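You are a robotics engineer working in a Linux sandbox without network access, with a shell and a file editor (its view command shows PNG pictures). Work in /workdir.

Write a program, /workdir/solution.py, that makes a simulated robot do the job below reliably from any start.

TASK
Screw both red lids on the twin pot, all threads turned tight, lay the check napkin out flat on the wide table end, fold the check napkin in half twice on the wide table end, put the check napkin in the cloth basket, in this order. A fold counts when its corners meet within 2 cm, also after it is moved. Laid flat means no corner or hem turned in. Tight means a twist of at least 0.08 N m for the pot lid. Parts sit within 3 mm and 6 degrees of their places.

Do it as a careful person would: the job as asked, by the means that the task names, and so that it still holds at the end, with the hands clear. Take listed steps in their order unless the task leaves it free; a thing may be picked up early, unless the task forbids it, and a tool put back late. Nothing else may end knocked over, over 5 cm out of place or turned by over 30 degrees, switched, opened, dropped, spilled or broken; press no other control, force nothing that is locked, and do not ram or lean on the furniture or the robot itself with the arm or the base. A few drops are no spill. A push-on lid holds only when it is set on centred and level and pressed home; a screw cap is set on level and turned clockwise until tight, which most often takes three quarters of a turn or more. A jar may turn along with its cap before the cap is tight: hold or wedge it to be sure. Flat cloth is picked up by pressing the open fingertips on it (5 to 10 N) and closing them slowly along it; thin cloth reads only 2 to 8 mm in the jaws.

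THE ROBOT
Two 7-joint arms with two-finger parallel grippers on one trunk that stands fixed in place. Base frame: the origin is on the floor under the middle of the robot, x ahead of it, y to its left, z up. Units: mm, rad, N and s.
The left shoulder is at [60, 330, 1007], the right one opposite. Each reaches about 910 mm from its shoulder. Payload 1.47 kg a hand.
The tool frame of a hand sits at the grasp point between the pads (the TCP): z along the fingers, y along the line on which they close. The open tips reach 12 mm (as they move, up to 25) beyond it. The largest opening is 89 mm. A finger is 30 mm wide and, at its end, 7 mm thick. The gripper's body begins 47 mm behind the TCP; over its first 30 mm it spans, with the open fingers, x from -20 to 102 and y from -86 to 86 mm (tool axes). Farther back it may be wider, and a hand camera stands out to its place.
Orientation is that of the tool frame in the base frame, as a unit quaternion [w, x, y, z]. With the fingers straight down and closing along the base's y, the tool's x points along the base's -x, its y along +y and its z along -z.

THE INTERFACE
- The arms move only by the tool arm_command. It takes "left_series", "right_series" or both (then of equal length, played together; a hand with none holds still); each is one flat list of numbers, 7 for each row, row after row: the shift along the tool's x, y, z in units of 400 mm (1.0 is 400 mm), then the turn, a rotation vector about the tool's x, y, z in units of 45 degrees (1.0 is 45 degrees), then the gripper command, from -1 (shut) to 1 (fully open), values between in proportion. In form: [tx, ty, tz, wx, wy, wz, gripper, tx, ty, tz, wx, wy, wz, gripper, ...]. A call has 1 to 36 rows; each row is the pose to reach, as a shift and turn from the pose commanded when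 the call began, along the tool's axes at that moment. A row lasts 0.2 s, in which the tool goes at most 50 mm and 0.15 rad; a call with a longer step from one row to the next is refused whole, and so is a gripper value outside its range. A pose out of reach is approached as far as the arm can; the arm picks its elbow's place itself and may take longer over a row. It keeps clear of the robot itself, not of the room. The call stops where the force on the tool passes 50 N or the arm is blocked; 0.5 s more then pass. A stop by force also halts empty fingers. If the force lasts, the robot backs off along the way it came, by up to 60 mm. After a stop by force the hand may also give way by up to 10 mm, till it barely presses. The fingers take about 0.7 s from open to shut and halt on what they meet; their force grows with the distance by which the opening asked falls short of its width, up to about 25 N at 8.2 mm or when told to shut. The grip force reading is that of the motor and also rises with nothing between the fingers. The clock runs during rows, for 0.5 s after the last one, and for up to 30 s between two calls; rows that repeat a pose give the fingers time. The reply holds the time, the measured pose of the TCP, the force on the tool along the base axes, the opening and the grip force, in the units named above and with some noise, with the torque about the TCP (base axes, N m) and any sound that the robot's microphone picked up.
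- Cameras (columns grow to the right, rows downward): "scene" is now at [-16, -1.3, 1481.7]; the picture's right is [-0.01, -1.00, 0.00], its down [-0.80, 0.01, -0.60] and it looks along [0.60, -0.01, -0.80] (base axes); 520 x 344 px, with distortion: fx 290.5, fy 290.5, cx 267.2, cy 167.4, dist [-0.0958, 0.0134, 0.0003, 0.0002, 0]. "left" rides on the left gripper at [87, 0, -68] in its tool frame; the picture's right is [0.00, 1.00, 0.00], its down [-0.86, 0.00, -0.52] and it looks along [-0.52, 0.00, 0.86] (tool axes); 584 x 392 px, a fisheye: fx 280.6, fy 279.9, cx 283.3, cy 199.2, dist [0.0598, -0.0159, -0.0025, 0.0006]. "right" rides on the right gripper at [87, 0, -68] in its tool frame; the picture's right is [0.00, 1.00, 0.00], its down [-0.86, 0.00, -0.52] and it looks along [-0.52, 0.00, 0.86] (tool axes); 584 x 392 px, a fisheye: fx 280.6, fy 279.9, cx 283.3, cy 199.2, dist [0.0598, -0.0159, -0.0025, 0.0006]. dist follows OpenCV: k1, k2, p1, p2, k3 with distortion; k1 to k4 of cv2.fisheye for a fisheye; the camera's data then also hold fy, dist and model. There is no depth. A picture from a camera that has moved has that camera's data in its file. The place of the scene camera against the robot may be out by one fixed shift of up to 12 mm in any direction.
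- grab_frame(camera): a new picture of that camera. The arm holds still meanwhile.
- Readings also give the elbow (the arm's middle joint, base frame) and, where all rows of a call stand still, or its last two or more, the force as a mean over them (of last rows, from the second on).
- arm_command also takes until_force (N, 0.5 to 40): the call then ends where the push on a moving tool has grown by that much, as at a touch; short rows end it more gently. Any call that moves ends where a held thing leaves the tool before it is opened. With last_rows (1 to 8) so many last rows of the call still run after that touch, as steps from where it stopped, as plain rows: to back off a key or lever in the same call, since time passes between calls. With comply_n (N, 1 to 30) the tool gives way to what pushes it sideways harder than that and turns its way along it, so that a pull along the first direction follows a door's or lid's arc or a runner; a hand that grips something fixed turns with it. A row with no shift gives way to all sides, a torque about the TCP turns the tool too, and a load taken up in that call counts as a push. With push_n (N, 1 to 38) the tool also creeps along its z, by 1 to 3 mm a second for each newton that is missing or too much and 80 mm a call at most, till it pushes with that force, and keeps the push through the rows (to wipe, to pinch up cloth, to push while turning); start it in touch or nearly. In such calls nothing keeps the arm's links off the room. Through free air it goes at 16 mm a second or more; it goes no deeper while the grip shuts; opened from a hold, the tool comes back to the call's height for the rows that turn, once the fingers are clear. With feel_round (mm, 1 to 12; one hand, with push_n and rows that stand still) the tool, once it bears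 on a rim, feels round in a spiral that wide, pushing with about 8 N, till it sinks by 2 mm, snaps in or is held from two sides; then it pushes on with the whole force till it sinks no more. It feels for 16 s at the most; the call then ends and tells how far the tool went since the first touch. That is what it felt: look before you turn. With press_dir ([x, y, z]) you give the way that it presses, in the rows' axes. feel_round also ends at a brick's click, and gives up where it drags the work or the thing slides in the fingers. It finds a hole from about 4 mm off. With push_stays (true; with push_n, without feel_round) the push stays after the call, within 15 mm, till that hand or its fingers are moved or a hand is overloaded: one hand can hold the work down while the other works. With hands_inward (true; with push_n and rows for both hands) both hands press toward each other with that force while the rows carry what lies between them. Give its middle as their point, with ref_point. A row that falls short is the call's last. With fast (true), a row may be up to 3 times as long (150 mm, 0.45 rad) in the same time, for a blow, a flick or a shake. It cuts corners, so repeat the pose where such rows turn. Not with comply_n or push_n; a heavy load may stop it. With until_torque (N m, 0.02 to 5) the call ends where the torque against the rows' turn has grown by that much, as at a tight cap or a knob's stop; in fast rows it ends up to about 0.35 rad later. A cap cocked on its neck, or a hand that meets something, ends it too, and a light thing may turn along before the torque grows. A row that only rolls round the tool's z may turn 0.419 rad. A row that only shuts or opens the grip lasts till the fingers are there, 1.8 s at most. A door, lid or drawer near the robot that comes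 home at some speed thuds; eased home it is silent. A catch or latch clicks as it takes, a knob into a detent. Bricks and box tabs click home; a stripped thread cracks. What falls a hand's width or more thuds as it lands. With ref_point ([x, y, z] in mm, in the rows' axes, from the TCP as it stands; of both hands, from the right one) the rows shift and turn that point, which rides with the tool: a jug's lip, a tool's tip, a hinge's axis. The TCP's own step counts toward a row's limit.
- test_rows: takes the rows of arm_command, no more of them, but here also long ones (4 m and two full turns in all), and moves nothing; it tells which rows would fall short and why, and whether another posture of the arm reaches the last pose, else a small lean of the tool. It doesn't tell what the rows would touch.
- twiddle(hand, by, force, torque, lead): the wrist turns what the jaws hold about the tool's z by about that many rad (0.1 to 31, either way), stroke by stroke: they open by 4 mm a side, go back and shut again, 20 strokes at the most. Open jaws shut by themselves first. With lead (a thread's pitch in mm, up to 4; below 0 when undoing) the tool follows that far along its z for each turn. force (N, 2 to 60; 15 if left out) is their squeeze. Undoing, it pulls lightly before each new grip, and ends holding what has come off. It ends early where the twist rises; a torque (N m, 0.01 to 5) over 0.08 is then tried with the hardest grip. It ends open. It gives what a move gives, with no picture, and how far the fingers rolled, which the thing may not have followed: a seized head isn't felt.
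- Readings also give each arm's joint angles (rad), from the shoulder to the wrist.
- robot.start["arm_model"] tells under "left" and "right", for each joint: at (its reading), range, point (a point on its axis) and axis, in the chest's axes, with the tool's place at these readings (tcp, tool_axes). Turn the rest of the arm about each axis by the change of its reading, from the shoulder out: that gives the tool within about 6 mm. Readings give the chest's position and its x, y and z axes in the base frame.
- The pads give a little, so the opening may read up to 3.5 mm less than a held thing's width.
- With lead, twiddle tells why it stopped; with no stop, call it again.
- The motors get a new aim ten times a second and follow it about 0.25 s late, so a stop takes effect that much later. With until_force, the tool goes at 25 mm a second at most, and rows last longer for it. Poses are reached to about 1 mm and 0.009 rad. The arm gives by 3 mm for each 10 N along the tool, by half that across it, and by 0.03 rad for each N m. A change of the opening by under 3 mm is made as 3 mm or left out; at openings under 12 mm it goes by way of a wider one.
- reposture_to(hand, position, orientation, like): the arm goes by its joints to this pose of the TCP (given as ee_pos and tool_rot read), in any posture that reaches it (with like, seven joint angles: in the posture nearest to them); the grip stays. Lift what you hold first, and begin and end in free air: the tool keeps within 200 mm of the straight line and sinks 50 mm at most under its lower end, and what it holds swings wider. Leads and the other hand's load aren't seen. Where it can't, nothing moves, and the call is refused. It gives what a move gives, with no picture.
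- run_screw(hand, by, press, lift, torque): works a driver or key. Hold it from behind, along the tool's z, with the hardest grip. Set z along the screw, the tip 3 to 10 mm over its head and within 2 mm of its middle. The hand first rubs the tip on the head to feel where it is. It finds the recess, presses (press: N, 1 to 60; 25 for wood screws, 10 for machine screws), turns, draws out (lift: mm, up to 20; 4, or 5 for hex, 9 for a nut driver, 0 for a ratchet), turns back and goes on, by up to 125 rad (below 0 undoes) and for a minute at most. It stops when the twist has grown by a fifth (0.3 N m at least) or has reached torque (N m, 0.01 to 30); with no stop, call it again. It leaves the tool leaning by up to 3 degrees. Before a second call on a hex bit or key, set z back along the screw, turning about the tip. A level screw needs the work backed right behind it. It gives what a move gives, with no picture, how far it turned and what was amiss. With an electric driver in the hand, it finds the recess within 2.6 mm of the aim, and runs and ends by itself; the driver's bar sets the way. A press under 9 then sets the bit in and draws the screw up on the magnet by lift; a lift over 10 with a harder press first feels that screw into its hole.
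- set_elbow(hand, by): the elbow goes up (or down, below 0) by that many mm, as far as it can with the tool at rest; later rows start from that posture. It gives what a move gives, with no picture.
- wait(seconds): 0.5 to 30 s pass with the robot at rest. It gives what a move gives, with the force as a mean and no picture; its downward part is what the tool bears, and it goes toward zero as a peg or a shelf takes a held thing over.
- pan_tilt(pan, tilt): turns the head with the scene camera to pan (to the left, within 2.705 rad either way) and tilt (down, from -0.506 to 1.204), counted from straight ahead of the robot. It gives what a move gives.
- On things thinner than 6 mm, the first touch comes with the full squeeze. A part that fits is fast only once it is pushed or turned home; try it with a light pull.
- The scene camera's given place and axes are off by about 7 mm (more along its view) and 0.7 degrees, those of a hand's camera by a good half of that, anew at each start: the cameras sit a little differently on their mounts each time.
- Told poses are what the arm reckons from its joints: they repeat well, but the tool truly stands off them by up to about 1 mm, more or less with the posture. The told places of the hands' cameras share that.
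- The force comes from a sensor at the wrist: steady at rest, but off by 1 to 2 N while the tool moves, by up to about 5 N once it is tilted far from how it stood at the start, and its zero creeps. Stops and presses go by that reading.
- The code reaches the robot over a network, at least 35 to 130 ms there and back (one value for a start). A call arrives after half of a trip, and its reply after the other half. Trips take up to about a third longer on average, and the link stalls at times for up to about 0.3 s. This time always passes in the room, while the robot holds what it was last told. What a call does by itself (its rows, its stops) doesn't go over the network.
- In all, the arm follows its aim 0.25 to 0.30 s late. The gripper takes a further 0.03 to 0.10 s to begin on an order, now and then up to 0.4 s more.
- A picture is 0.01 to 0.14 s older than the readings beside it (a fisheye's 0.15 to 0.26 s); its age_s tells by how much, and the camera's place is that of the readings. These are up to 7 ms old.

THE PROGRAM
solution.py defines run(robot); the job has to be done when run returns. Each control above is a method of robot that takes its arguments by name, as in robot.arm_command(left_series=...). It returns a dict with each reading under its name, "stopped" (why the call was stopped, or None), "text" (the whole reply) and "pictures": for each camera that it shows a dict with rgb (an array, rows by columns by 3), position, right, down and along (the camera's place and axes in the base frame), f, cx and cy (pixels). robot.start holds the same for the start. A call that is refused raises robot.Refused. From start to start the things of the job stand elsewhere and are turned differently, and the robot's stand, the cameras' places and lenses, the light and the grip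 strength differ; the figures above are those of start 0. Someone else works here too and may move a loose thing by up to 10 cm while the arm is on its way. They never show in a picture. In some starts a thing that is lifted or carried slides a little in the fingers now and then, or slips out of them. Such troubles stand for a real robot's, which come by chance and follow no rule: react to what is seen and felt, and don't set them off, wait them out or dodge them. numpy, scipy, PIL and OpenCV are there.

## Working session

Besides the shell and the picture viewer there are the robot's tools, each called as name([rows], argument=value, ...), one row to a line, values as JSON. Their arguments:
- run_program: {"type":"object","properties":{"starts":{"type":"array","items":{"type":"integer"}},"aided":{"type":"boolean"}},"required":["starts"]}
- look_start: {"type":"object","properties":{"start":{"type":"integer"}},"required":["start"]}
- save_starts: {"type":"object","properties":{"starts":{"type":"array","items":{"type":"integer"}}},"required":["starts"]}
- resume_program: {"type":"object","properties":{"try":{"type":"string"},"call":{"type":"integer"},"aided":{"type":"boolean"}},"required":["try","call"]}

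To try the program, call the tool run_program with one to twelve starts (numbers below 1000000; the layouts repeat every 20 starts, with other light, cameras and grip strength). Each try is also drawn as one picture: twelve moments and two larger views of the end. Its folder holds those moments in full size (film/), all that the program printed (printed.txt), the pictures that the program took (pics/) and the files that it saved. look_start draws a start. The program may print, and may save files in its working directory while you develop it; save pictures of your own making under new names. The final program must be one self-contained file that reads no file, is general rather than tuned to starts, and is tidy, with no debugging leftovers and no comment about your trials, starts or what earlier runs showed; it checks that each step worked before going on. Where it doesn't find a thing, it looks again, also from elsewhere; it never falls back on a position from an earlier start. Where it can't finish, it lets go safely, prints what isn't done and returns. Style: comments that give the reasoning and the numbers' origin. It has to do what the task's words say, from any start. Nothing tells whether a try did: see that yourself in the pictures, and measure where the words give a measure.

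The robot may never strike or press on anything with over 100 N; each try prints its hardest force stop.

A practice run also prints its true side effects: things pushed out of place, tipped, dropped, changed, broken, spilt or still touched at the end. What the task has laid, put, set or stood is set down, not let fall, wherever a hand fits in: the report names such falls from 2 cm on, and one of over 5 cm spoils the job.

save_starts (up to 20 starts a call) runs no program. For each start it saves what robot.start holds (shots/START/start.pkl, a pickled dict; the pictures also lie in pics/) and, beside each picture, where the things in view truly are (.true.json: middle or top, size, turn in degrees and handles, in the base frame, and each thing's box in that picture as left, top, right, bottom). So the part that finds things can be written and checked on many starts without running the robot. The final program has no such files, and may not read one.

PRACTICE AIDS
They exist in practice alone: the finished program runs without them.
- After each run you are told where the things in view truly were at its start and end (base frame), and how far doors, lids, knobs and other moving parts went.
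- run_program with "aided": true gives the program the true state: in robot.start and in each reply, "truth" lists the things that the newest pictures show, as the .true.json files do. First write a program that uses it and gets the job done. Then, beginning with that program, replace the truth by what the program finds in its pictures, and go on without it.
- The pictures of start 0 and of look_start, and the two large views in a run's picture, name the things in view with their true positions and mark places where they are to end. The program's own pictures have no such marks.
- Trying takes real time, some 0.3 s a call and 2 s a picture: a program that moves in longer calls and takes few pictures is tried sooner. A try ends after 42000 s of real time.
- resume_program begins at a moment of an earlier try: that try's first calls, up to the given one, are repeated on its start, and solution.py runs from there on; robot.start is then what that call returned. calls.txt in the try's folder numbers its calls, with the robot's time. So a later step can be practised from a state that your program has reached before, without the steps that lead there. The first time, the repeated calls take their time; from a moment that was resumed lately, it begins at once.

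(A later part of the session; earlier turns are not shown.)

```bash
cd /workdir && cat src/35_survey.py src/45_lids.py src/50_napvision.py
```

```text
# ---------------------------------------------------------------- seeing the table

def pale(plan):
    """Cells of the napkin's or the basket's colours: neither red, green, blue nor black."""
    return plan.seen & (np.abs(plan.redness - 0.07) < 0.3) & (plan.blueness < 0.12) & (plan.rgb[..., 1] > 28)


def cloth_mask(plan):
    """The cells that show the napkin; none if it isn't in view."""
    light = pale(plan)
    inner = plan.shrunk(light, 3)
    # The checks swing the blueness by 0.05 to 0.2 (root mean square), the basket's weave by under 0.02.
    swing = plan.mean(plan.blueness, inner, 2) - plan.mean(plan.blueness, inner, 10)
    yellow = inner & (plan.blueness < -0.45) & (swing < -0.04) & (plan.mean(swing ** 2, inner, 10) > 0.06 ** 2)
    if plan.area(yellow) < 300:
        return np.zeros_like(light)
    # The napkin's white and yellow share one tint, and the basket's is 0.09 redder. The blurred
    # border with the table is redder too, so it is taken back in afterward.
    tint = plan.redness + 0.16 * plan.blueness
    own = light & (plan.mean(tint, light, 1.5) < np.median(tint[yellow]) + 0.045)
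    # No part of the napkin is farther than a check and a half from yellow, unlike floor and robot.
    own = plan.opened(own & plan.grown(yellow, 22), 5)
    return ndimage.binary_fill_holes(best_patch(plan.closed(light & plan.grown(own, 3), 4), yellow))


def footprint(plan, mask, height):
    """The outline on the table of an upright thing that high, from its silhouette in a plan."""
    low = cv2.convexHull(plan.xy[mask].astype(np.float32))[:, 0]
    high = plan.view.onto(np.column_stack([low, np.full(len(low), plan.z)]), plan.z + height)
    _, shared = cv2.intersectConvexConvex(low, high.astype(np.float32))
    return (low if shared is None else shared[:, 0]).astype(float)


def basket_cells(plan):
    return pale(plan) & (plan.blueness < -0.22) & ~plan.grown(cloth_mask(plan), 6)


def tray_cells(plan, within):
    green = plan.opened(within & plan.seen & (plan.redness < -0.3) & (plan.blueness < -0.1), 4)
    return green & best_patch(plan.closed(green, 90))    # the pot, 72 wide, splits the tray in two


def depth_in(outline, place):
    """How far inside an outline a place lies; negative outside."""
    return cv2.pointPolygonTest(np.float32(outline), tuple(map(float, place)), True)


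class Layout:
    """What stands where on the table: the tray toward the right hand, the basket toward the left."""

    def __init__(self):
        self.front = None                  # x of the table's front edge
        self.tray = self.basket = None     # footprints
        self.pot = []                      # the middles of its necks

    def survey(self, view, centre, half):
        plan = Plan(view, centre, half, TABLE_Z, 2.0)
        wood = plan.opened(plan.seen & (plan.redness > 0.6), 12)
        if plan.area(wood) < 200 * 200:
            raise Setback("the table is not in view")
        # The lower third of the columns' first wood: fingers or cloth hide the edge in some of them.
        front = float(np.percentile(plan.xy[wood.argmax(0), 0, 0][wood.any(0)], 35))
        top = plan.inside(plan.xy[wood]) & (np.abs(plan.xy[..., 0] - front - TABLE_DEPTH / 2) < TABLE_DEPTH / 2 + 15)
        green = tray_cells(plan, top)
        tan = best_patch(plan.opened(top & basket_cells(plan), 24))
        if plan.area(green) < 70 * 70 or plan.area(tan) < 100 * 100:
            raise Setback("the tray or the basket is not in view")
        self.front = front
        self.tray, self.basket = footprint(plan, green, TRAY_HEIGHT), footprint(plan, tan, BASKET_HEIGHT)

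    @property
    def gap(self):
        return self.basket[:, 1].min() - self.tray[:, 1].max()

    def spot(self, behind, aside=0.0):
        """The place that far behind the front edge and to the left of the gap's middle."""
        return np.array([self.front + behind, self.tray[:, 1].max() + self.gap / 2 + aside])

    def has_room(self, pose):
        """Whether a hand can come down there: on the table, off the walls of tray and basket, off the pot."""
        def box(xs, y, z):
            return np.array([(pose.tip + pose.rotation.apply([xs[i], side * y, z]))[:2]
                             for i, side in ((0, 1), (0, -1), (1, -1), (1, 1))])

        fingers = box((-15, 15), pose.opening / 2 + 9, 0)
        # The knuckles and the camera begin 72 mm up, a little lower than the pot's lids.
        housing = box((-22, 104), pose.opening / 2 + 44, -72)
        depths = np.array([[depth_in(outline, point) for point in fingers] for outline in (self.tray, self.basket)])
        return (fingers[:, 0].min() > self.front - 4 and ((depths.max(1) < -3) | (depths.min(1) > 14)).all()
                and all(depth_in(housing, neck) < -LID_RADIUS - 5 for neck in self.pot))


# ---------------------------------------------------------------- screwing the lids on

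LID_HAND = "right"
HOVER = RIM_Z + 17     # fingertips and a held lid pass over the pot and a lid on it
SEATED = RIM_Z - 7     # a lid's lower edge where its thread takes; a turn then draws it 3.3 mm down
PUSH = 9               # N; the pot's friction on the tray then holds some 0.4 N m
TIGHT = 0.17           # N m, over twice what is asked; a running thread takes 0.03


def look_aside(body, place, pose, offset):
    """A view of that place, hovering so far aside that neither fingers nor a held lid hide it.

    Lids and necks are seen at the same yaw and slant, so the camera's errors cancel between them."""
    body.go(LID_HAND, replace(pose, tip=np.array([*place + offset * heading(pose.yaw), HOVER])), step=30, rest=2)
    return body.look(LID_HAND)


def home_in(body, place, pose, offset, find):
    """The exact place of what find sees nearest to that place, following it if it has been moved."""
    for _ in range(3):
        found = find(look_aside(body, place, pose, offset), place)
        if not found:
            break
        nearest = min(found, key=lambda thing: distance(thing[:2], place))
        if distance(nearest[:2], place) < 6:
            return nearest
        place = nearest[:2]
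    raise Setback("a lid or a neck is not where it was seen")


def grip_lid(body, place, yaw, bottom, doubt):
    """Take hold of the lid near that place whose lower edge is about on the level bottom."""
    pose = Pose(np.zeros(3), yaw, opening=LID_OPENING)
    *lid, top = home_in(body, place, pose, 35, lambda view, near: find_lids(view, near, 70, bottom + LID_HEIGHT, doubt))
    body.go(LID_HAND, replace(pose, tip=np.array([*lid, HOVER])), rest=1)
    if body.go(LID_HAND, replace(pose, tip=np.array([*lid, top - LID_HEIGHT + LID_GRIP])), step=5, until_force=8):
        raise Setback("a finger landed on something")
    body.grip([LID_HAND], 0)
    if abs(body.opening(LID_HAND) - 2 * LID_RADIUS) > 4:
        raise Setback("the lid is not in the fingers")


def leave_lid(body):
    body.grip([LID_HAND], max(LID_OPENING - 4, body.opening(LID_HAND)), rest=1)
    pose = body.pose(LID_HAND)
    body.go(LID_HAND, replace(pose, tip=np.array([*pose.tip[:2], max(HOVER, pose.tip[2])])), step=25)


def set_back(body, place):
    """Set the held lid down on the tray, where it comes to lie level again."""
    pose = body.pose(LID_HAND)
    body.go(LID_HAND, *(replace(pose, tip=np.array([*spot, HOVER])) for spot in (pose.tip[:2], place)), step=20)
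    body.go(LID_HAND, replace(pose, tip=above(place, TRAY_FLOOR - 1)), step=5, until_force=4)


def turn(body, by, pace=10, **how):
    """Turn the lid clockwise, pace degrees a row, while pressing it down."""
    pose = body.pose(LID_HAND)
    return body.go(LID_HAND, replace(pose, yaw=pose.yaw - by), rows=int(np.ceil(abs(by) / pace)), **{"push_n": PUSH, **how})


def seated(body):
    return body.pose(LID_HAND).tip[2] - LID_GRIP < SEATED + 2.5


def start_thread(body):
    """With the lid touching the neck, see that it drops over the rim and runs freely."""
    if not seated(body):
        turn(body, -30, push_n=5)
    if not seated(body):
        body.go(LID_HAND, body.pose(LID_HAND), rows=4, push_n=8, feel_round=6)
    yaw = body.pose(LID_HAND).yaw
    if not seated(body) or turn(body, 90, until_torque=0.1):
        turn(body, body.pose(LID_HAND).yaw - yaw - 20, push_n=3)
        raise Setback("the lid doesn't take the thread")


def fetch_lid(body, tray, lid, neck):
    """Bring a loose lid onto an open neck and start its thread; failing that, set it back on the tray."""
    grip_lid(body, lid, tray.grip_yaw(lid), TABLE_Z + tray.floor(lid), doubt=6)
    pose = body.pose(LID_HAND)
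    pose = Pose(pose.tip, pose.yaw)
    try:
        body.go(LID_HAND, replace(pose, tip=np.array([*pose.tip[:2], HOVER])), step=20)
        neck = home_in(body, neck, pose, 52, lambda view, near: find_necks(view, near, 150))
        if abs(lid_edge(look_aside(body, neck, pose, 0), body.pose(LID_HAND))) > 2.5:
            raise Setback("the lid has slid in the fingers")
        body.go(LID_HAND, replace(pose, tip=np.array([*neck, SEATED - 3])), step=3, until_force=4)
        start_thread(body)
    except Setback:
        if abs(body.opening(LID_HAND) - 2 * LID_RADIUS) < 8:
            set_back(body, tray.free_place(lid))
        raise


def wrist_room(body):
    """How many degrees the wrist can still turn clockwise, of the 335 it has."""
    pose = body.pose(LID_HAND)
    return pose.yaw - arm_bearing(LID_HAND, pose.tip) - 10


def regrip(body):
    """Take the lid anew with the wrist wound back."""
    held = body.pose(LID_HAND)
    # The push has bent the arm; it is eased first, or the open fingers would sink.
    body.go(LID_HAND, held.shifted([0, 0, 4]), replace(held.shifted([0, 0, 6]), opening=LID_OPENING - 4), rest=2)
    body.go(LID_HAND, Pose(held.tip, held.yaw, opening=LID_OPENING - 4))
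    body.go(LID_HAND, replace(body.pose(LID_HAND), yaw=held.yaw + 240))
    body.grip([LID_HAND], 0)


def tighten(body):
    """Turn the held lid till the wrist feels it tight; the thread has about one turn."""
    for _ in range(5):
        if wrist_room(body) < 90:
            regrip(body)
        if turn(body, wrist_room(body) - 48, until_torque=0.05):
            # The seat takes 0.005 N m more for each degree, and then comes a hard stop.
            for _ in range(16):
                turn(body, 3, 1.5)
                if body.twist(LID_HAND) >= TIGHT:
                    if not seated(body):
                        raise Setback("the lid is cocked")
                    return
    raise Setback("the lid doesn't get tight")


def see_tray(body, layout, attempt):
    """The tray from above; from another side and from higher up on later attempts."""
    centre = layout.tray.mean(0)
    yaw, height = ((LID_YAW, 280), (180, 330), (100, 300))[attempt % 3]
    return Tray(body.look_at(LID_HAND, above(centre, 30), height, yaw, lean=8), centre, layout)


def screw_lids(body, layout):
    """Go on till both necks show a lid that has been felt tight."""
    tight, setbacks = [], 0
    while setbacks < 8:
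        try:
            tray = see_tray(body, layout, setbacks)
            layout.tray, layout.pot = tray.outline, tray.open + tray.capped
            loose = [lid for lid in tray.capped if all(distance(lid, done) > 15 for done in tight)]
            if loose:
                grip_lid(body, loose[0], LID_YAW, SEATED, doubt=0)
            elif not tray.open:
                return
            elif tray.lids:
                # Each lid goes on the neck on its own side of the tray.
                fetch_lid(body, tray, *(min(places, key=lambda place: place[1]) for places in (tray.lids, tray.open)))
            else:
                raise Setback("a lid is not in view")
            tighten(body)
            tight.append(body.pose(LID_HAND).tip[:2])
        except Setback as setback:
            print("lids:", setback)
            setbacks += 1
        leave_lid(body)
    raise Setback("too many setbacks")


# ---------------------------------------------------------------- seeing the napkin

PINCH = 32.0    # opening before a pinch: it gathers a pleat half as high


class Napkin:
    """The napkin's outline as one view shows it."""

    def __init__(self, view, centre, half, z=TABLE_Z + 2):
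        self.plan = Plan(view, centre, half, z)
        self.mask = cloth_mask(self.plan)
        self.area = self.plan.area(self.mask)
        if self.area < 50 * 50:
            raise Setback("the napkin is not in view")
        contour = max(cv2.findContours(self.mask.astype(np.uint8), cv2.RETR_EXTERNAL, cv2.CHAIN_APPROX_NONE)[0], key=len)
        self.outline = self.plan.xy[contour[:, 0, 1], contour[:, 0, 0]]
        self.middle = self.plan.xy[self.mask].mean(0)

    def extreme(self, direction):
        return self.outline[(self.outline @ direction).argmax()]

    def tips(self):
        """The outline's pointed places, sharpest first: a free corner has a quarter of cloth round it."""
        share = self.plan.at(self.plan.mean(self.mask | ~self.plan.seen, np.ones_like(self.mask), 7), self.outline)
        found = []
        for index in np.argsort(share):
            if (not found or share[index] < 0.42) and all(distance(self.outline[index], other) > 45 for other in found):
                found.append(self.outline[index])
        return found

    def corners(self):
        """Where the outline's four straight sides meet: near left, near right, far right, far left."""
        box = cv2.boxPoints(cv2.minAreaRect(self.outline.astype(np.float32))).astype(float)
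        box = box[np.argsort([-bearing(corner - box.mean(0)) % 360 for corner in box])][[2, 1, 0, 3]]
        lines = []
        for start, end, opposite in zip(box, np.roll(box, -1, 0), np.roll(box, -2, 0)):
            along = (self.outline - start) @ (end - start) / distance(start, end) ** 2
            inward = (self.outline - end) @ (opposite - end) / distance(opposite, end) ** 2
            side = self.outline[(np.abs(along - 0.5) < 0.42) & (inward < 0.4)]
            if len(side) < 20:
                return box
            line = cv2.fitLine(side.astype(np.float32), cv2.DIST_HUBER, 1.0, 0.01, 0.01).ravel()
            lines.append([*across(line[:2]), across(line[:2]) @ line[2:]])
        pairs = np.stack([np.roll(lines, 1, 0), lines], 1)
        return np.linalg.solve(pairs[..., :2], pairs[..., 2:])[..., 0]

    def stripes(self, place, direction):
        """How strongly the checks round that place repeat along and across that direction."""
        plan = self.plan
        # A window of about one check's radius tells directions some 10 degrees apart.
        window = np.exp(-((plan.xy - place) ** 2).sum(-1) / (2 * 24 ** 2)) * plan.shrunk(self.mask, 4)
        swing = window * (plan.blueness - plan.mean(plan.blueness, self.mask, 12))
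        return sum(abs((swing * np.exp(2j * np.pi * plan.xy @ way / CHECK)).sum()) ** 2
                   for way in (direction, across(direction)))

    def corner_gaps(self):
        """How far the cloth stays from each of its corners."""
        return np.linalg.norm(self.outline - self.corners()[:, None], axis=2).min(1)

    def pinch_near(self, layout, hand, goal, closings, yaw=None, margin=2):
        """The pinch nearest to goal, along one of these directions, with both fingertips wholly on cloth."""
        places = goal + np.moveaxis(np.mgrid[-70:71:2, -70:71:2], 0, -1).reshape(-1, 2)
        places = places[np.argsort(np.linalg.norm(places - goal, axis=1))]
        cloth, options = self.plan.shrunk(self.mask, margin), []
        for closing in closings:
            pads = np.array([side * (PINCH / 2 + depth) * closing + width * across(closing) for side in (1, -1)
                             for depth in (0, FINGER_THICKNESS) for width in np.linspace(-0.5, 0.5, 5) * FINGER_WIDTH])
            fits = places[self.plan.at(cloth, places[:, None] + pads).min(1) > 0.5]
            for place in np.concatenate([fits[:20], fits[20::25]]):
                with suppress(Setback):
                    pose = pinch_pose(layout, hand, place, closing, yaw=yaw)
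                    # A leaning finger holds with its corner only: 3 degrees count as a millimetre.
                    options.append((distance(place, goal) + np.hypot(*pose.lean) / 3, pose))
                    break
        if not options:
            raise Setback("no place to pinch the napkin")
        return min(options, key=lambda option: option[0])[1]


def side_lengths(corners):
    """Of the near, right, far and left side."""
    return np.linalg.norm(corners - np.roll(corners, -1, 0), axis=1)


def lowest_corner(views, place, toward):
    """Where the sight lines to the lowest yellow of the napkin that hangs over that place meet.

    Also returns by how much they miss each other: two low corners may each be lowest in one view."""
    axes = wall_axes(toward)
    # From 215 mm up, the sight lines pass over the basket and all else that is tan.
    centre, sights = axes @ above(place, 335), []
    for view in views:
        plan = Plan(view.turned(axes), centre, (120, 200), centre[2])
        yellow = plan.opened(pale(plan) & (plan.blueness < -0.35) & (plan.redness > -0.05), 4)
        points = plan.xy[yellow & best_patch(plan.closed(yellow, 22), yellow)]
        if len(points) < 200:
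            return None, np.inf
        lowest = points[points[:, 0] < points[:, 0].min() + 5].mean(0)
        sights.append(unit(np.array([*lowest, centre[2]]) @ axes - view.place))
    apart = views[1].place - views[0].place
    lengths = np.linalg.lstsq(np.transpose([sights[0], -sights[1]]), apart, rcond=None)[0]
    ends = [view.place + length * sight for view, length, sight in zip(views, lengths, sights)]
    return np.mean(ends, 0), distance(*ends)


def pinch_pose(layout, hand, place, closing, opening=PINCH, yaw=None):
    """The hand on the table at that place, turned near that yaw or else with its camera to the left.

    Both fingertips must touch, so the hand may lean only about the line on which they close."""
    turn = arm_bearing(hand, place)
    outward = across(closing) * np.sign(across(closing) @ heading(turn))
    first = jaw_yaw(closing, 225 + turn if yaw is None else yaw)
    for yaw in (first, first - 180, first + 180):
        for lean in range(0, 46, 2):
            pose = Pose(above(place, FINGER_WIDTH / 2 * np.sin(np.radians(lean))), yaw, lean * outward, opening)
            if within_reach(hand, pose):
                if 10 < yaw - turn < 350 and layout.has_room(pose):
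                    return pose
                break
    raise Setback("no room or reach for a pinch")
```

```bash
cd /workdir && cat src/60_spread.py
```

```text
# ---------------------------------------------------------------- holding the napkin

AHEAD, LEFTWARD = np.array([1.0, 0.0]), np.array([0.0, 1.0])
ANY_WAY = heading(np.arange(0, 180, 15))
HELD = 0.7          # the jaws read 1.6 or more with cloth between them, and 0 without


def overview(body, layout):
    """The napkin from high over the gap, or from other sides if need be; the layout is renewed too."""
    centre = layout.spot(TABLE_DEPTH / 2)
    for hand, height, lean in (("right", 420, 20), ("left", 440, 20), ("right", 520, 28)):
        with suppress(Setback):
            view = body.look_at(hand, above(layout.spot(120), 0), height, lean=lean, alone=True)
            # A napkin that lies on the tray or in the basket may hide them; they then keep their places.
            with suppress(Setback):
                layout.survey(view, centre, (260, 560))
            return Napkin(view, centre, (250, 520))
    raise Setback("the napkin is nowhere in view")


def close_look(body, hand, place, alone=False):
    """The napkin round that place, from straight above so that raised cloth isn't seen displaced."""
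    return Napkin(body.look_at(hand, above(place, 0), 260, lean=12, alone=alone), place, 170)


def check_held(body, *hands):
    if any(body.opening(hand) < HELD for hand in hands):
        raise Setback("the napkin is not in the fingers")


def touch_down(body, poses):
    """Bring the open fingertips down, ever slower, to just over the cloth."""
    body.move({hand: [leaning(hand, pose.shifted([0, 0, 90])),
                      *(pose.shifted([0, 0, height - drawn_back(pose.opening)]) for height in (23, 6))]
               for hand, pose in poses.items()}, rows=2)


def pinch(body, poses, force=6):
    """Press the open fingertips on the cloth and close them slowly along it."""
    touch_down(body, poses)
    level = {hand: replace(pose, tip=np.array([*pose.tip[:2], body.pose(hand).tip[2]])) for hand, pose in poses.items()}
    body.move({hand: [pose, replace(pose, opening=0)] for hand, pose in level.items()}, rows=5, push_n=force)
    # Friction may hold the jaws ajar till they are off the table.
    body.move({hand: [body.pose(hand).shifted([0, 0, 8])] for hand in poses}, rows=3)
    check_held(body, *poses)


def carried(body, hand, place, height, yaw=None):
    """The hand with its fingertips there, upright or leaning ahead as far as reach demands."""
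    pose = replace(body.pose(hand), tip=above(place, height), lean=(0.0, 0.0))
    return leaning(hand, pose if yaw is None else replace(pose, yaw=yaw), AHEAD)


def carry_both(body, layout, span, stations, yaws=None, aside=0.0, **how):
    """Take both hands, span apart, through stations of (distance behind the front edge, height)."""
    body.move({hand: [carried(body, hand, layout.spot(behind, aside + side * span / 2), height, (yaws or {}).get(hand))
                      for behind, height in stations] for hand, side in SIDE.items()}, **how)
    check_held(body, *SIDE)


def hand_span(body):
    return distance(body.pose("left").tip, body.pose("right").tip)


def let_go(body, *hands, away=(0.0, 0.0)):
    """Open just enough to free the pleat, and rise off it."""
    body.grip(hands, PINCH + 14)
    body.move({hand: [leaning(hand, body.pose(hand).shifted([*away, 60]))] for hand in hands}, step=25)


def part_hands(body, *hands):
    """Hands that stand close move sideways first, or their cameras would meet as they turn."""
    if hands and hand_span(body) < 260:
        body.move({hand: [leaning(hand, body.pose(hand).shifted([0, 260 / len(hands) * SIDE[hand], 50]))] for hand in hands})


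def put_down(body, layout):
    """Lay what is held on the middle of the table, and clear the hands away."""
    holding = [hand for hand in SIDE if body.asked[hand] == 0 and body.opening(hand) >= HELD]
    empty = [hand for hand in SIDE if hand not in holding]
    if empty:
        let_go(body, *empty)
        part_hands(body, *empty)
        body.park(*empty)
    if holding:
        poses = {hand: body.pose(hand) for hand in holding}
        middle = np.mean([pose.tip for pose in poses.values()], 0)
        narrow = min(1.0, (layout.gap - 160) / hand_span(body))
        # Hands that stand close keep the lean that holds their wrists apart.
        close = hand_span(body) < 130
        body.move({hand: [leaning(hand, Pose(above(layout.spot(170) + narrow * (pose.tip - middle)[:2], height),
                                             pose.yaw, np.multiply(close, pose.lean)), AHEAD)
                          for height in (max(middle[2] - TABLE_Z, 70), 20)] for hand, pose in poses.items()}, step=25)
        let_go(body, *holding)
        part_hands(body, *holding)


def recover(body, layout, setback):
    """Say what went wrong and free the hands; a stop on the way leaves them less far to go."""
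    print("napkin:", setback)
    for _ in range(3):
        with suppress(Setback):
            return put_down(body, layout)


# ---------------------------------------------------------------- spreading the napkin

NEAR_HEM = 25.0     # where the spread napkin begins, behind the table's front edge
OVERHANG = 8.0      # the hem then hangs 50 mm over the edge; at 90 its weight would draw the napkin off


def hang(body, layout, behind, height, yaws=None):
    """Hang the napkin taut between the hands; returns how far apart they then are."""
    poses = {hand: body.pose(hand) for hand in SIDE}
    # Unless told otherwise the hands turn as the line between them does, so that the cloth isn't twisted.
    turn = 90 - bearing(poses["left"].tip - poses["right"].tip)
    yaws = {hand: np.clip(pose.yaw + turn, 70, 290) for hand, pose in poses.items()} | (yaws or {})
    carry_both(body, layout, hand_span(body) - 10, [(150, max(height, 220)), (behind, height)], yaws, step=35)
    carry_both(body, layout, DIAGONAL, [(behind, height)], step=5, until_force=1.5)
    return hand_span(body)


def pinch_tip(body, layout, hand, near, choose, closings, yaw=None):
    """Pinch the tip that choose picks from a close look near that place.

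    With one fingertip on more layers than the other a pinch fails; it is then tried another way."""
    for attempt in range(3):
        napkin = close_look(body, hand, near)
        near = choose(napkin)
        pose = napkin.pinch_near(layout, hand, near, closings, yaw, margin=2 + 4 * attempt)
        with suppress(Setback):
            return pinch(body, {hand: pose})
        let_go(body, hand)
        closings = heading(pose.yaw + np.arange(-45, 46, 15))
    raise Setback("the pinch takes no cloth")


def catch_lowest(body, layout, holder):
    """Hang the napkin from one hand, over the table, and shut the other on its lowest corner."""
    free = OTHER[holder]
    place, toward = np.array([max(layout.front + 100, 620), 0.0]), heading(-65 * SIDE[free])

    def level(tip, back, aside=0):
        return Pose(tip + [*aside * across(toward) - back * toward, 0], 180 + bearing(toward), 95 * toward, OPEN)

    held, height = body.pose(holder), 700
    body.move({holder: [leaning(holder, held.shifted([0, 0, 60])),
                        leaning(holder, Pose(above(place, height), np.clip(held.yaw, 120, 240)))],
               free: body.way_to(free, parked(free))}, step=35)
    body.straighten(free)
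    for attempt in range(4):
        views = []
        for aside in (-110, 110):
            body.go(free, level(above(place, 225), 150, aside * SIDE[free]), rest=3)
            views.append(body.look(free))
        corner, miss = lowest_corner(views, place, toward)
        check_held(body, holder)
        if corner is None:
            height -= 100
        elif miss < 20 + 6 * attempt and distance(corner[:2], place) < 130:
            body.go(free, level(corner + [0, 0, 6], 110), step=35)
            body.go(free, level(corner + [0, 0, 6], -25), step=20)
            body.grip([free], 0, rows=5)
            if body.opening(free) >= HELD:
                return
            body.go(free, level(corner, 150), step=25)
        # Turned, the napkin shows its corners from another side.
        body.go(holder, leaning(holder, Pose(above(place, max(height, 500)), (180, 110, 250, 180)[attempt])))
    raise Setback("the hanging napkin's corner can't be caught")


def swap_to_flap(body, layout):
    """Lay the stretched diagonal down, and move one hand on to the corner of the upper half.

    The halves hang together. Drawn over the front edge, their corners come last and lie out flat."""
    span = min(hand_span(body) - 40, layout.gap - 45)
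    carry_both(body, layout, span, [(-15, 290), (-15, 170), (215, 45), (275, 18)], step=25, rest=2)
    flaps = Napkin(View(body.picture("scene")), layout.spot(150), (190, 290))
    grips = {hand: body.pose(hand).tip[:2] for hand in SIDE}
    middle = np.mean(list(grips.values()), 0)

    def flap_corner(napkin, hand):
        """On that hand's side, the point with the longest way round from grip to grip."""
        points = napkin.outline[SIDE[hand] * (napkin.outline[:, 1] - middle[1]) > 15]
        if not len(points):
            raise Setback("the halves don't lie out")
        return points[sum(np.linalg.norm(points - grip, axis=1) for grip in grips.values()).argmax()]

    corners = {hand: flap_corner(flaps, hand) for hand in SIDE}
    hems = {hand: unit(grips[OTHER[hand]] - corner) for hand, corner in corners.items()}
    hand = upper_half(flaps, np.mean(list(corners.values()), 0) + 85 * AHEAD)
    let_go(body, hand)
    pinch_tip(body, layout, hand, corners[hand], lambda napkin: flap_corner(napkin, hand),
              heading(bearing(hems[hand]) + np.array([90, 80, 100, 70, 110])), bearing(hems[hand]))
    return hand


def upper_half(flaps, overlap):
    """Where the halves overlap, the checks run along the upper one's long hem, 30 degrees off the fold."""
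    return max(SIDE, key=lambda hand: flaps.stripes(overlap, heading(-62 * SIDE[hand])))


def hangs_open(body):
    """Whether the head sees the whole napkin hang between the hands, with nothing slung over the hem."""
    axes = wall_axes(AHEAD)
    centre = axes @ (np.mean([body.pose(hand).tip for hand in SIDE], 0) - [0, 0, SHORT / 2])
    return Napkin(View(body.picture("scene")).turned(axes), centre, (190, 260), centre[2]).area > 0.75 * LONG * SHORT


def take_long_hem(body, layout, tip):
    """From a pinch near that place, end with the napkin hanging open by a long hem.

    What hangs lowest is always a corner, and from a corner it is the opposite one."""
    holder = "left" if tip[1] > layout.spot(0)[1] else "right"
    body.park(OTHER[holder])
    pinch_tip(body, layout, holder, tip, lambda napkin: min(napkin.tips(), key=lambda place: distance(place, tip)), ANY_WAY)
    for attempt in range(8):
        catch_lowest(body, layout, holder)
        holder = OTHER[holder]
        # A caught corner leaves the jaws on the camera's side, which so must face the other hand.
        # Each grip lies 15 to 35 mm in from its corner.
        if hang(body, layout, 150, 400, {hand: 180 - 90 * side for hand, side in SIDE.items()}) > DIAGONAL - 60:
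            holder = swap_to_flap(body, layout)
            span = hang(body, layout, 260, SHORT + 20, {OTHER[holder]: 180 + 90 * SIDE[holder]})
            if LONG - 90 < span < LONG + 10 and hangs_open(body):
                return
        body.grip([OTHER[holder]], OPEN)
    raise Setback("found no long hem")


def take_near_hem(body, layout, napkin):
    """Pinch the two near corners of a napkin that is spread already."""
    ends = dict(zip(("left", "right"), napkin.corners()))
    along = unit(ends["left"] - ends["right"])
    square = heading(bearing(across(along)) + np.array([0, -10, 10]))
    pinch(body, {hand: napkin.pinch_near(layout, hand, end, square, 180 + 90 * SIDE[hand]) for hand, end in ends.items()})
    hang(body, layout, 260, SHORT + 20)


def lay_back(body, layout):
    """Draw the hanging napkin toward the robot, till the pinched hem can hang over the front edge."""
    span = hand_span(body) - 6
    carry_both(body, layout, span, [(315, SHORT + 5)], step=35, rest=2)
    carry_both(body, layout, span, [(255, 228), (195, 195), (40, 60), (-OVERHANG, 20)], step=22)
    let_go(body, *SIDE, away=(-10, 0))


def draw_out(body, layout, napkin):
    """Press near the far corners and slide them to their places; the near hem trails over the edge."""
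    far = dict(zip(("right", "left"), napkin.corners()[2:]))
    along = unit(far["left"] - far["right"])
    half = min(distance(*far.values()) + 24, LONG + 8) / 2
    ends = {hand: pinch_pose(layout, hand, layout.spot(NEAR_HEM + SHORT - 24, side * (half - 60)), LEFTWARD, yaw=180)
            for hand, side in SIDE.items()}
    starts = {hand: replace(end, tip=np.array([*far[hand] - 60 * SIDE[hand] * along + 24 * across(along), end.tip[2]]))
              for hand, end in ends.items()}
    slide(body, starts, {hand: (ends[hand].tip - starts[hand].tip)[:2] for hand in SIDE})


def slide(body, starts, shifts):
    """Press the fingertips on the cloth and slide it over the table, which has less friction."""
    touch_down(body, starts)
    body.move({hand: [body.pose(hand), body.pose(hand).shifted([*shifts[hand], 0])] for hand in starts},
              rows=4, step=8, push_n=4)
    body.move({hand: [leaning(hand, body.pose(hand).shifted([0, 0, 50]))] for hand in starts}, step=25)


def skew(napkin):
    """By how much the diagonal from the near left corner is the longer one."""
    near_left, near_right, far_right, far_left = napkin.corners()
    return distance(near_left, far_right) - distance(near_right, far_left)


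def square_up(body, layout, napkin):
    """Stretch the shorter diagonal: the weave keeps some of the skew from hanging by the other."""
    corners = napkin.corners()
    ends = {"left": corners[3], "right": corners[1]} if skew(napkin) > 0 else {"left": corners[0], "right": corners[2]}
    along = unit(ends["left"] - ends["right"])
    starts = {hand: pinch_pose(layout, hand, end - 24 * SIDE[hand] * np.sign(along), LEFTWARD, 14, yaw=180)
              for hand, end in ends.items()}
    slide(body, starts, {hand: side * (4 + 0.4 * abs(skew(napkin))) * along for hand, side in SIDE.items()})


def is_flat(napkin):
    """A hem turned in is a strip of 20 mm or more, and a corner turned in leaves a gap of 15."""
    misfit = np.abs(side_lengths(napkin.corners()) - [LONG, SHORT, LONG, SHORT])
    return napkin.area > 0.97 * LONG * SHORT and misfit.max() < 14 and napkin.corner_gaps().max() < 11


def spread(body, layout):
    """Work from any heap to a flat and square napkin, and return its middle."""
    last = None
    for _ in range(12):
        try:
            napkin = overview(body, layout)
            if is_flat(napkin):
                if abs(skew(napkin)) < (12 if last is square_up else 7):
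                    return napkin.middle
                last = square_up
                square_up(body, layout, napkin)
                continue
            if last in (take_long_hem, square_up) and napkin.area > 0.85 * LONG * SHORT:
                last = take_near_hem
                take_near_hem(body, layout, napkin)
            else:
                last = take_long_hem
                take_long_hem(body, layout, napkin.tips()[0])
            lay_back(body, layout)
            draw_out(body, layout, overview(body, layout))
        except Setback as setback:
            recover(body, layout, setback)
    raise Setback("the napkin doesn't come to lie flat")
```

```bash
cd /workdir && cat src/70_fold.py src/80_basket.py src/90_main.py dev/hook.py dev/full.py; nproc; free -g
```

```text
# ---------------------------------------------------------------- folding

# A pinch raises a crest. Pinched at both ends of its middle line and lifted, the napkin hangs
# doubled with its corners level, and drawn out along the table it lies folded.

DRAG = 60.0          # a lay is this much longer than what hangs


def measure(body, near):
    """The corners of the napkin that lies near that place, seen from opposite sides.

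    A hand camera's tilt shifts what it sees by up to 10 mm; in the mean of the two views that cancels."""
    hand = "left" if near[1] > 60 else "right"
    back = np.clip(180 - 170 * SIDE[hand], *(arm_bearing(hand, near) + np.array([15, 345])))
    views = [body.look_at(hand, above(near, 0), 380, yaw, lean, alone=True) for yaw, lean in ((180, 16), (back, 0))]
    return np.mean([Napkin(view, near, (220, 330)).corners() for view in views], 0)


def in_step(poses):
    """The poses, all leant ahead as far as the farthest needs, so that the hands keep their distance."""
    for extra in range(0, 60, 2):
        leant = {hand: replace(pose, lean=np.add(pose.lean, extra * AHEAD)) for hand, pose in poses.items()}
        if all(within_reach(hand, pose) for hand, pose in leant.items()):
            return leant
    raise Setback("out of the arms' reach")


def carry(body, grips, stations, **how):
    """Take the hands from their grips through stations of (level shift, height, further lean)."""
    legs = [in_step({hand: Pose(above(pose.tip[:2] + shift, height), pose.yaw, np.add(pose.lean, lean))
                     for hand, pose in grips.items()}) for shift, height, lean in stations]
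    body.move({hand: [leg[hand] for leg in legs] for hand in grips}, **how)
    check_held(body, *grips)


def leave_crest(body, hands, crest, onward):
    """Let go of a crest that high, and tip it over onward with the hind finger on the way up."""
    body.grip(hands, 0.75 * crest + 3)
    body.move({hand: [leaning(hand, body.pose(hand).shifted([*ahead * onward, rise]), AHEAD)
                      for ahead, rise in ((0, 0.6 * crest), (crest, 0.7 * crest), (crest, 80))] for hand in hands}, step=15)


def lay_doubled(body, grips, length, start, direction, lean):
    """Lift the crest till the halves of that length of cloth hang, shift it by start and lay it out that way."""
    crest = grips["left"].opening / 2
    depth = length / 2 - crest
    carry(body, grips, [(0, depth + 28, 0), (start, depth + 24, 0)], step=25, rest=2)
    # Hems that land steeply buckle and tuck under, so they graze the table at 1 in 2 and bend back.
    # In the end they slide, which draws all layers taut.
    carry(body, grips, [(start + share * (depth + DRAG) * direction, height, -share ** 2 * lean * direction)
                        for share, height in ((0.22, depth - 10), (0.43, depth - 42), (0.85, depth / 5), (1, 6 + lean / 5))],
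          step=16)
    leave_crest(body, grips, crest, direction)


def fold_lengthwise(body, layout, corners):
    """Fold the flat napkin into a strip that lies along the table's front edge."""
    near_left, near_right, far_right, far_left = corners
    ends = {"left": (near_left + far_left) / 2, "right": (near_right + far_right) / 2}
    along = unit(ends["left"] - ends["right"])
    grips = {hand: pinch_pose(layout, hand, end - 22 * SIDE[hand] * along, across(along))
             for hand, end in ends.items()}
    pinch(body, grips)
    start = (layout.front + NEAR_HEM + SHORT / 2 + DRAG - corners[:, 0].mean()) * AHEAD
    lay_doubled(body, grips, SHORT, start, across(along), 15)


def fold_crosswise(body, layout, corners):
    """Fold the strip in half. The hands stand one behind the other, their cameras turned outward.

    The lower layer lags some 8 mm behind the upper one, so only wide open fingers gather both."""
    near_left, near_right, far_right, far_left = corners
    hems = (far_left + far_right) / 2
    along = across(unit(hems - (near_left + near_right) / 2))
    hems -= along    # the half that ends up underneath goes the longer way round the crest
    middle = layout.spot(0)[1]
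    outer = "left" if middle > 0 else "right"
    far = pinch_pose(layout, outer, hems + 17 * across(along), along, OPEN, yaw=180)
    # The near hand leans out of the far one's way, and so touches with its fingers' near corners.
    lean = np.subtract(far.lean, 10 * across(along))
    near = Pose(above(hems + (SHORT / 2 - 20) * across(along), 15 * np.sin(np.radians(np.hypot(*lean)))),
                far.yaw + 180 * SIDE[outer], lean, OPEN)
    grips = {outer: far, OTHER[outer]: near}
    body.move({hand: [leaning(hand, pose.shifted([0, 150 * SIDE[hand], 130]))] for hand, pose in grips.items()})
    pinch(body, grips, force=5)
    # The sweep, 220 long, lies toward the far hand's shoulder, but ends 70 short of the basket.
    start = middle + min(50 * SIDE[outer] - 105, layout.gap / 2 - 290)
    lay_doubled(body, grips, LONG, (start - hems[1]) * LEFTWARD, along, 0)
    part_hands(body, *SIDE)


# A fold's outline is as much too large as its layers lie askew. With the corners met, the round
# crests make it this large:
STRIP_WIDTH, PACKET_LENGTH = SHORT / 2 + 2, LONG / 2 + 6


def strip_error(corners):
    """How far apart the corners lie after the first fold, whose crest is the near side."""
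    near, right, far, left = side_lengths(corners)
    return float(np.hypot(2 * (max(left, right) - STRIP_WIDTH), far - near))


def packet_error(corners):
    """How far apart the corners lie after the second fold, whose crest is the left side."""
    near, right, far, left = side_lengths(corners)
    return float(np.hypot(2 * (far - PACKET_LENGTH), 1.4 * (right - STRIP_WIDTH)))


# ---------------------------------------------------------------- the basket

WALL_AND_FINGER = 27.0    # from the outside of the basket's rim to the middle of shut fingers at its wall
NOSE = 24.0               # opening for the bite on a folded napkin's crest


def find_basket(body, layout):
    """The basket's middle and its long axis, pointing left, from its rim seen from above."""
    guess = layout.basket.mean(0)
    plan = Plan(body.look_at("left", above(guess, BASKET_HEIGHT), 330, lean=15), guess, (190, 250), TABLE_Z + BASKET_HEIGHT)
    tan = basket_cells(plan) & (plan.xy[..., 0] > layout.front - 10)
    tan = best_patch(plan.opened(ndimage.binary_fill_holes(tan), 40))
    if plan.area(tan) < 0.8 * BASKET_SIZE.prod():
        raise Setback("the basket is not in full view")
    box = cv2.boxPoints(cv2.minAreaRect(plan.xy[tan].astype(np.float32))).astype(float)
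    axis = unit(max(box[1] - box[0], box[2] - box[1], key=np.linalg.norm))
    return box.mean(0), axis * np.sign(axis[1])


def make_room(body, layout):
    """Draw the basket aside by its far wall if the gap is too narrow for the spread napkin."""
    by = min(LONG + 45 - layout.gap, 40)    # the basket may be 50 mm out of place
    if by > 10:
        middle, axis = find_basket(body, layout)
        wall = middle + (BASKET_SIZE[0] / 2 - WALL_AND_FINGER) * axis
        inside = Pose(above(wall - 15 * axis, 18), jaw_yaw(axis, 180))
        body.go("left", inside.shifted([0, 0, 60]), inside, step=25)
        pulled = replace(inside, tip=above(wall + by * LEFTWARD, 18))
        body.go("left", pulled, step=6)
        body.go("left", pulled.shifted([0, -10, 0]), pulled.shifted([0, -10, 70]), step=25)


def take_crest(body, layout, corners):
    """Pinch the very nose of the second crest; a wider bite would draw the top layer along.

    The hand gives way to the hind finger as it closes. A bite that misses shifts nothing."""
    near_left, near_right, far_right, far_left = corners
    onward = unit(near_left + far_left - near_right - far_right)
    for past in (1, -3, -7):    # where the leading pad comes down, counted from the outline
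        grip = pinch_pose(layout, "left", (near_left + far_left) / 2 + (past - NOSE / 2) * onward, onward, NOSE, yaw=180)
        touch_down(body, {"left": grip.shifted([0, 0, 4])})
        pose = body.pose("left")
        with suppress(Setback):
            body.go("left", pose, replace(pose.shifted([*-NOSE / 4 * onward, 0]), opening=0), rows=6, push_n=2)
            body.go("left", body.pose("left").shifted([*12 * onward, 14]), rows=3)
            check_held(body, "left")
            return body.pose("left")
        body.grip(["left"], NOSE)
    raise Setback("the folded napkin's crest can't be taken")


def put_in_basket(body, layout, corners):
    """Draw the folded napkin by its crest over the rim into the basket, and return the basket's middle.

    Kept low, the layers lie on each other all the way; hanging free, they would slip apart."""
    middle, axis = find_basket(body, layout)
    grip = take_crest(body, layout, corners)
    # The path runs a little near the robot, which keeps the four loose corners off the far wall.
    wall = middle - (BASKET_SIZE[0] / 2 - 4) * axis + 8 * across(axis) - grip.tip[:2]
    carry(body, {"left": Pose(grip.tip, jaw_yaw(axis, 180))},
          [(wall + travel * axis, height, 0) for travel, height in ((-30, 50), (90, 50), (185, 30), (219, 12))],
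          step=16, rest=2)
    body.grip(["left"], 20)
    body.go("left", leaning("left", body.pose("left").shifted([0, 0, 70]), AHEAD), step=15)
    return middle


# ---------------------------------------------------------------- the job

ROUNDS = 5
# The task allows 20 mm between the corners; the rest is for what the pictures don't tell.
STRIP_LIMIT, PACKET_LIMIT = 13.0, 16.0


def find_layout(body):
    """The table as the head sees it, else as a hand does. The head ends looking at the table."""
    layout = Layout()
    body.park(*SIDE)
    body.robot.pan_tilt(pan=0.0, tilt=0.92)
    for camera in ("scene", *SIDE):
        with suppress(Setback):
            view = (View(body.picture(camera)) if camera == "scene"
                    else body.look_at(camera, above((600, 0), 0), 480, lean=24, alone=True))
            layout.survey(view, (620, 0), (380, 850))
            return layout
    raise Setback("the table with the tray and the basket is not in view")


def require(what, error, limit):
    if error > limit:
        raise Setback(f"{what} the corners lie some {error:.0f} mm apart")


def stow_napkin(body, layout, slack):
    """One round from spreading to the basket, with every result measured."""
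    fold_lengthwise(body, layout, measure(body, spread(body, layout)))
    strip = measure(body, layout.spot(NEAR_HEM + SHORT / 4))
    require("after the first fold", strip_error(strip), STRIP_LIMIT + slack)
    fold_crosswise(body, layout, strip)
    packet = measure(body, layout.spot(NEAR_HEM + SHORT / 4, 70))
    require("after the second fold", packet_error(packet), PACKET_LIMIT + slack)
    packet = measure(body, put_in_basket(body, layout, packet))
    if min(depth_in(layout.basket, corner) for corner in packet) < -5:
        raise Setback("the napkin doesn't lie inside the basket")
    require("in the basket", packet_error(packet), PACKET_LIMIT + slack)


def do_napkin(body, layout):
    overview(body, layout)
    make_room(body, layout)
    for done in range(ROUNDS):
        try:
            # Each round is a little less strict, since a near miss is likelier to count than not.
            return stow_napkin(body, layout, slack=1.5 * done)
        except Setback as setback:
            recover(body, layout, setback)
    raise Setback("no round came out right")


def run(robot):
    body, undone = Body(robot), ["screwing the lids on", "folding the napkin into the basket"]
    try:
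        layout = find_layout(body)
        for step in (screw_lids, do_napkin):
            step(body, layout)
            undone.pop(0)
        print("done")
    except Setback as setback:
        print(f"not done: {'; '.join(undone)} ({setback})")
    with suppress(Setback):
        body.park(*SIDE)

# ======== DEV HOOK (not part of the final program)
import pickle, time as _time
np.set_printoptions(suppress=True, linewidth=220, precision=1)
_LOG=[]; _N=[0]; _T0=_time.time()
def log(*a):
    if not _LOG: _LOG.append(open('log.txt','w'))
    _print(*a,file=_LOG[0],flush=True)
_print=print
def print(*a): _print(*a); log('PRINT',*a)
def truth(b,name): return [t for t in b.readings.get('truth') or [] if t['name']==name]
def tline(b):
    if not b.readings.get('truth'): return ''
    if getattr(b,'stage','lids')=='lids':
        return ' | '+' '.join(f"{t['name'][-3:]}{[int(v) for v in t['centre']]}{t['yaw']:.0f}/{t['tilt']}".replace(' ','') for t in b.readings['truth'] if 'pot' in t['name'] and 'tray' not in t['name'])
    t=truth(b,'check napkin')
    return f" | {np.array(t[0]['own_corners']).astype(int).tolist()} top{t[0]['top_z']:.0f} o{t[0]['lies_open']}".replace(', ',',') if t else ''
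_send=Body.send
def send(b,series,options):
    r=_send(b,series,options); _N[0]+=1; s=f"#{_N[0]} t={b.readings['clock']:.1f} "
    for h in series:
        p=b.pose(h); g=series[h][-1]
        s+=f"{h[0].upper()}{np.round(p.tip-[0,0,720],1).tolist() if p.tip[2]<735 else np.round(p.tip-[0,0,720]).astype(int).tolist()} y{p.yaw:.0f} l{np.round(p.lean).astype(int).tolist()} e{distance(p.tip,g.tip):.1f} op{b.opening(h)} F{b.force(h).tolist()} tz{b.twist(h)} j={np.round(b.readings[h+'_joint angles'],1).tolist()} ".replace(', ',',')
    snd=[l for l in b.readings['text'].split('\n') if 'sound' in l or 'heard' in l or 'short' in l]
    log(s,options or '',('ASKED' if 'asked' in r else r[:200]) if r else '',snd or '',tline(b).strip()); return r
Body.send=send
_pic=Body.picture
def picture(b,camera):
    r=b.robot.grab_frame(camera=camera); _N[0]+=1
    if 'truth' in r: b.readings['truth']=r['truth']
    p=r['pictures'][camera]
    pickle.dump({'pic':p,'readings':{k:v for k,v in b.readings.items() if k not in('pictures','arm_model')},'mount':b.mount,'camera':camera},open(f'v{_N[0]:03d}_{camera}.pkl','wb'))
    log(f'#{_N[0]} pic',camera); return p
Body.picture=picture
_init=Body.__init__
def init(b,robot):
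    _init(b,robot)
    if not hasattr(robot,'_w'):
        robot._w=1; f=robot.reposture_to
        def g(**k):
            _N[0]+=1; h=k['hand']
            try: r=f(**k)
            except robot.Refused as e: log(f'#{_N[0]} reposture REFUSED',e); raise
            log(f'#{_N[0]} t={r["clock"]:.1f} reposture',h,b.readings[h+'_joint angles'],r[h+'_joint angles'],r['stopped'] or ''); return r
        robot.reposture_to=g
    for h in SIDE:
        if b.readings[h+'_finger_force']>8: b.asked[h]=0 if b.opening(h)<20 else 45
Body.__init__=init

def start(robot):
    b=Body(robot); b.stage='nap'; L=Layout()
    if robot.start['clock']<0.1:
        b.park('left','right'); robot.pan_tilt(pan=0,tilt=0.92); _N[0]+=1
        L.survey(View(b.picture('scene')),(620,0),(380,850))
        for p in truth(b,'twin pot'): L.pot=[np.array(p['centre'][:2])+s*41*heading(p['yaw']) for s in (1,-1)]
    else:
        key=robot.start['clock']; STATE=min(STATES,key=lambda s:distance(s['key'],key)); b.n=STATE['n']; log('STATE',b.n)
        L.front,L.tray,L.basket,*pot=map(np.array,STATE['L']); L.pot=list(pot[0]) if pot else []
        b.mount={h:np.array(m) for h,m in STATE['mount'].items()}; b.mount_fit={h:1 for h in SIDE}
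    return b,L
def keep(b,L): pickle.dump({'L':(L.front,L.tray.round(1).tolist(),L.basket.round(1).tolist(),np.round(L.pot,1).tolist()),'mount':{h:m.tolist() for h,m in b.mount.items()}},open('state.pkl','wb'))
def report(n):
    c=n.corners(); log('SEEN',c.round().astype(int).tolist(),'sides',side_lengths(c).round().astype(int).tolist(),'gaps',n.corner_gaps().round().astype(int).tolist(),'area',round(n.area/LONG/SHORT,3),'skew',round(skew(n)))
_ov=overview
def overview(b,L):
    n=_ov(b,L); keep(b,L); log('gap',round(L.gap),L.spot(0).round()); report(n); return n
def _named(f):
    def g(*a,**k):
        log('>>',f.__name__); return f(*a,**k)
    return g
for _k in 'swap_to_flap catch_lowest take_long_hem take_near_hem lay_back draw_out put_down fold_lengthwise fold_crosswise put_in_basket make_room square_up take_crest'.split(): globals()[_k]=_named(globals()[_k])
def spreadof(b):
    t=truth(b,'check napkin')
    if t:
        c=np.array(t[0]['own_corners']); return np.linalg.norm(c[:,None]-c,axis=2).round(1)[np.triu_indices(4,1)].tolist()
_le=lid_edge
def lid_edge(v,p):
    r=_le(v,p); log('edge',round(r,1)); return r
_hi=home_in
def home_in(*a):
    r=_hi(*a); log('home',np.round(r,1)); return r
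_hang=hang
def hang(b,*a):
    r=_hang(b,*a); t=truth(b,'check napkin'); s=''
    if t:
        c=np.array(t[0]['own_corners'])
        for h in SIDE:
            d=np.linalg.norm(c-b.pose(h).tip,axis=1); s+=f' {h[0]}:c{d.argmin()}@{d.min():.0f}'
    log('HANG',round(r),s); return r
_pn=Napkin.pinch_near
def _pn2(n,L,hand,goal,*a,**k):
    r=_pn(n,L,hand,goal,*a,**k); log('GOAL',hand,np.round(goal).astype(int).tolist(),'->',np.round(r.tip[:2]).astype(int).tolist(),round(r.yaw)); return r
Napkin.pinch_near=_pn2
_lc=lowest_corner
def lowest_corner(*a):
    r=_lc(*a); log('LOWEST',None if r[0] is None else np.round(r[0]).astype(int).tolist(),np.round(r[1])); return r
_uh=upper_half
def upper_half(f,o):
    r=_uh(f,o); log('UPPER',r,round(np.log(f.stripes(o,heading(-62))/f.stripes(o,heading(62))),1)); return r
_ho=hangs_open
def hangs_open(b):
    r=_ho(b); log('OPEN',r); return r
def cs(b): return np.array(truth(b,'check napkin')[0]['own_corners']) if truth(b,'check napkin') else None
_ms=measure; _L=[]
def measure(b,near):
    r=_ms(b,near)
    t=truth(b,'check napkin')
    log('MEAS',r.round().astype(int).tolist(),side_lengths(r).astype(float).round(1).tolist(),'strip',round(strip_error(r),1),'packet',round(packet_error(r),1))
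    if t: log('TRUE',np.array(t[0]['own_corners']).astype(int).tolist(),spreadof(b),'top',t[0]['top_z'],t[0]['lies_open'])
    return r
_dn=do_napkin
def do_napkin(b,L):
    b.stage='nap'; log('NAPKIN t',b.readings['clock'],round(_time.time()-_T0)); return _dn(b,L)
ROUNDS=2
_run=run
def run(robot):
    f=robot.pan_tilt
    def g(**k): _N[0]+=1; return f(**k)
    robot.pan_tilt=g
    _run(robot); print('real',round(_time.time()-_T0))
2
               total        used        free      shared  buff/cache   available
Mem:               3           0           3           0           0           3
Swap:              0           0           0
```

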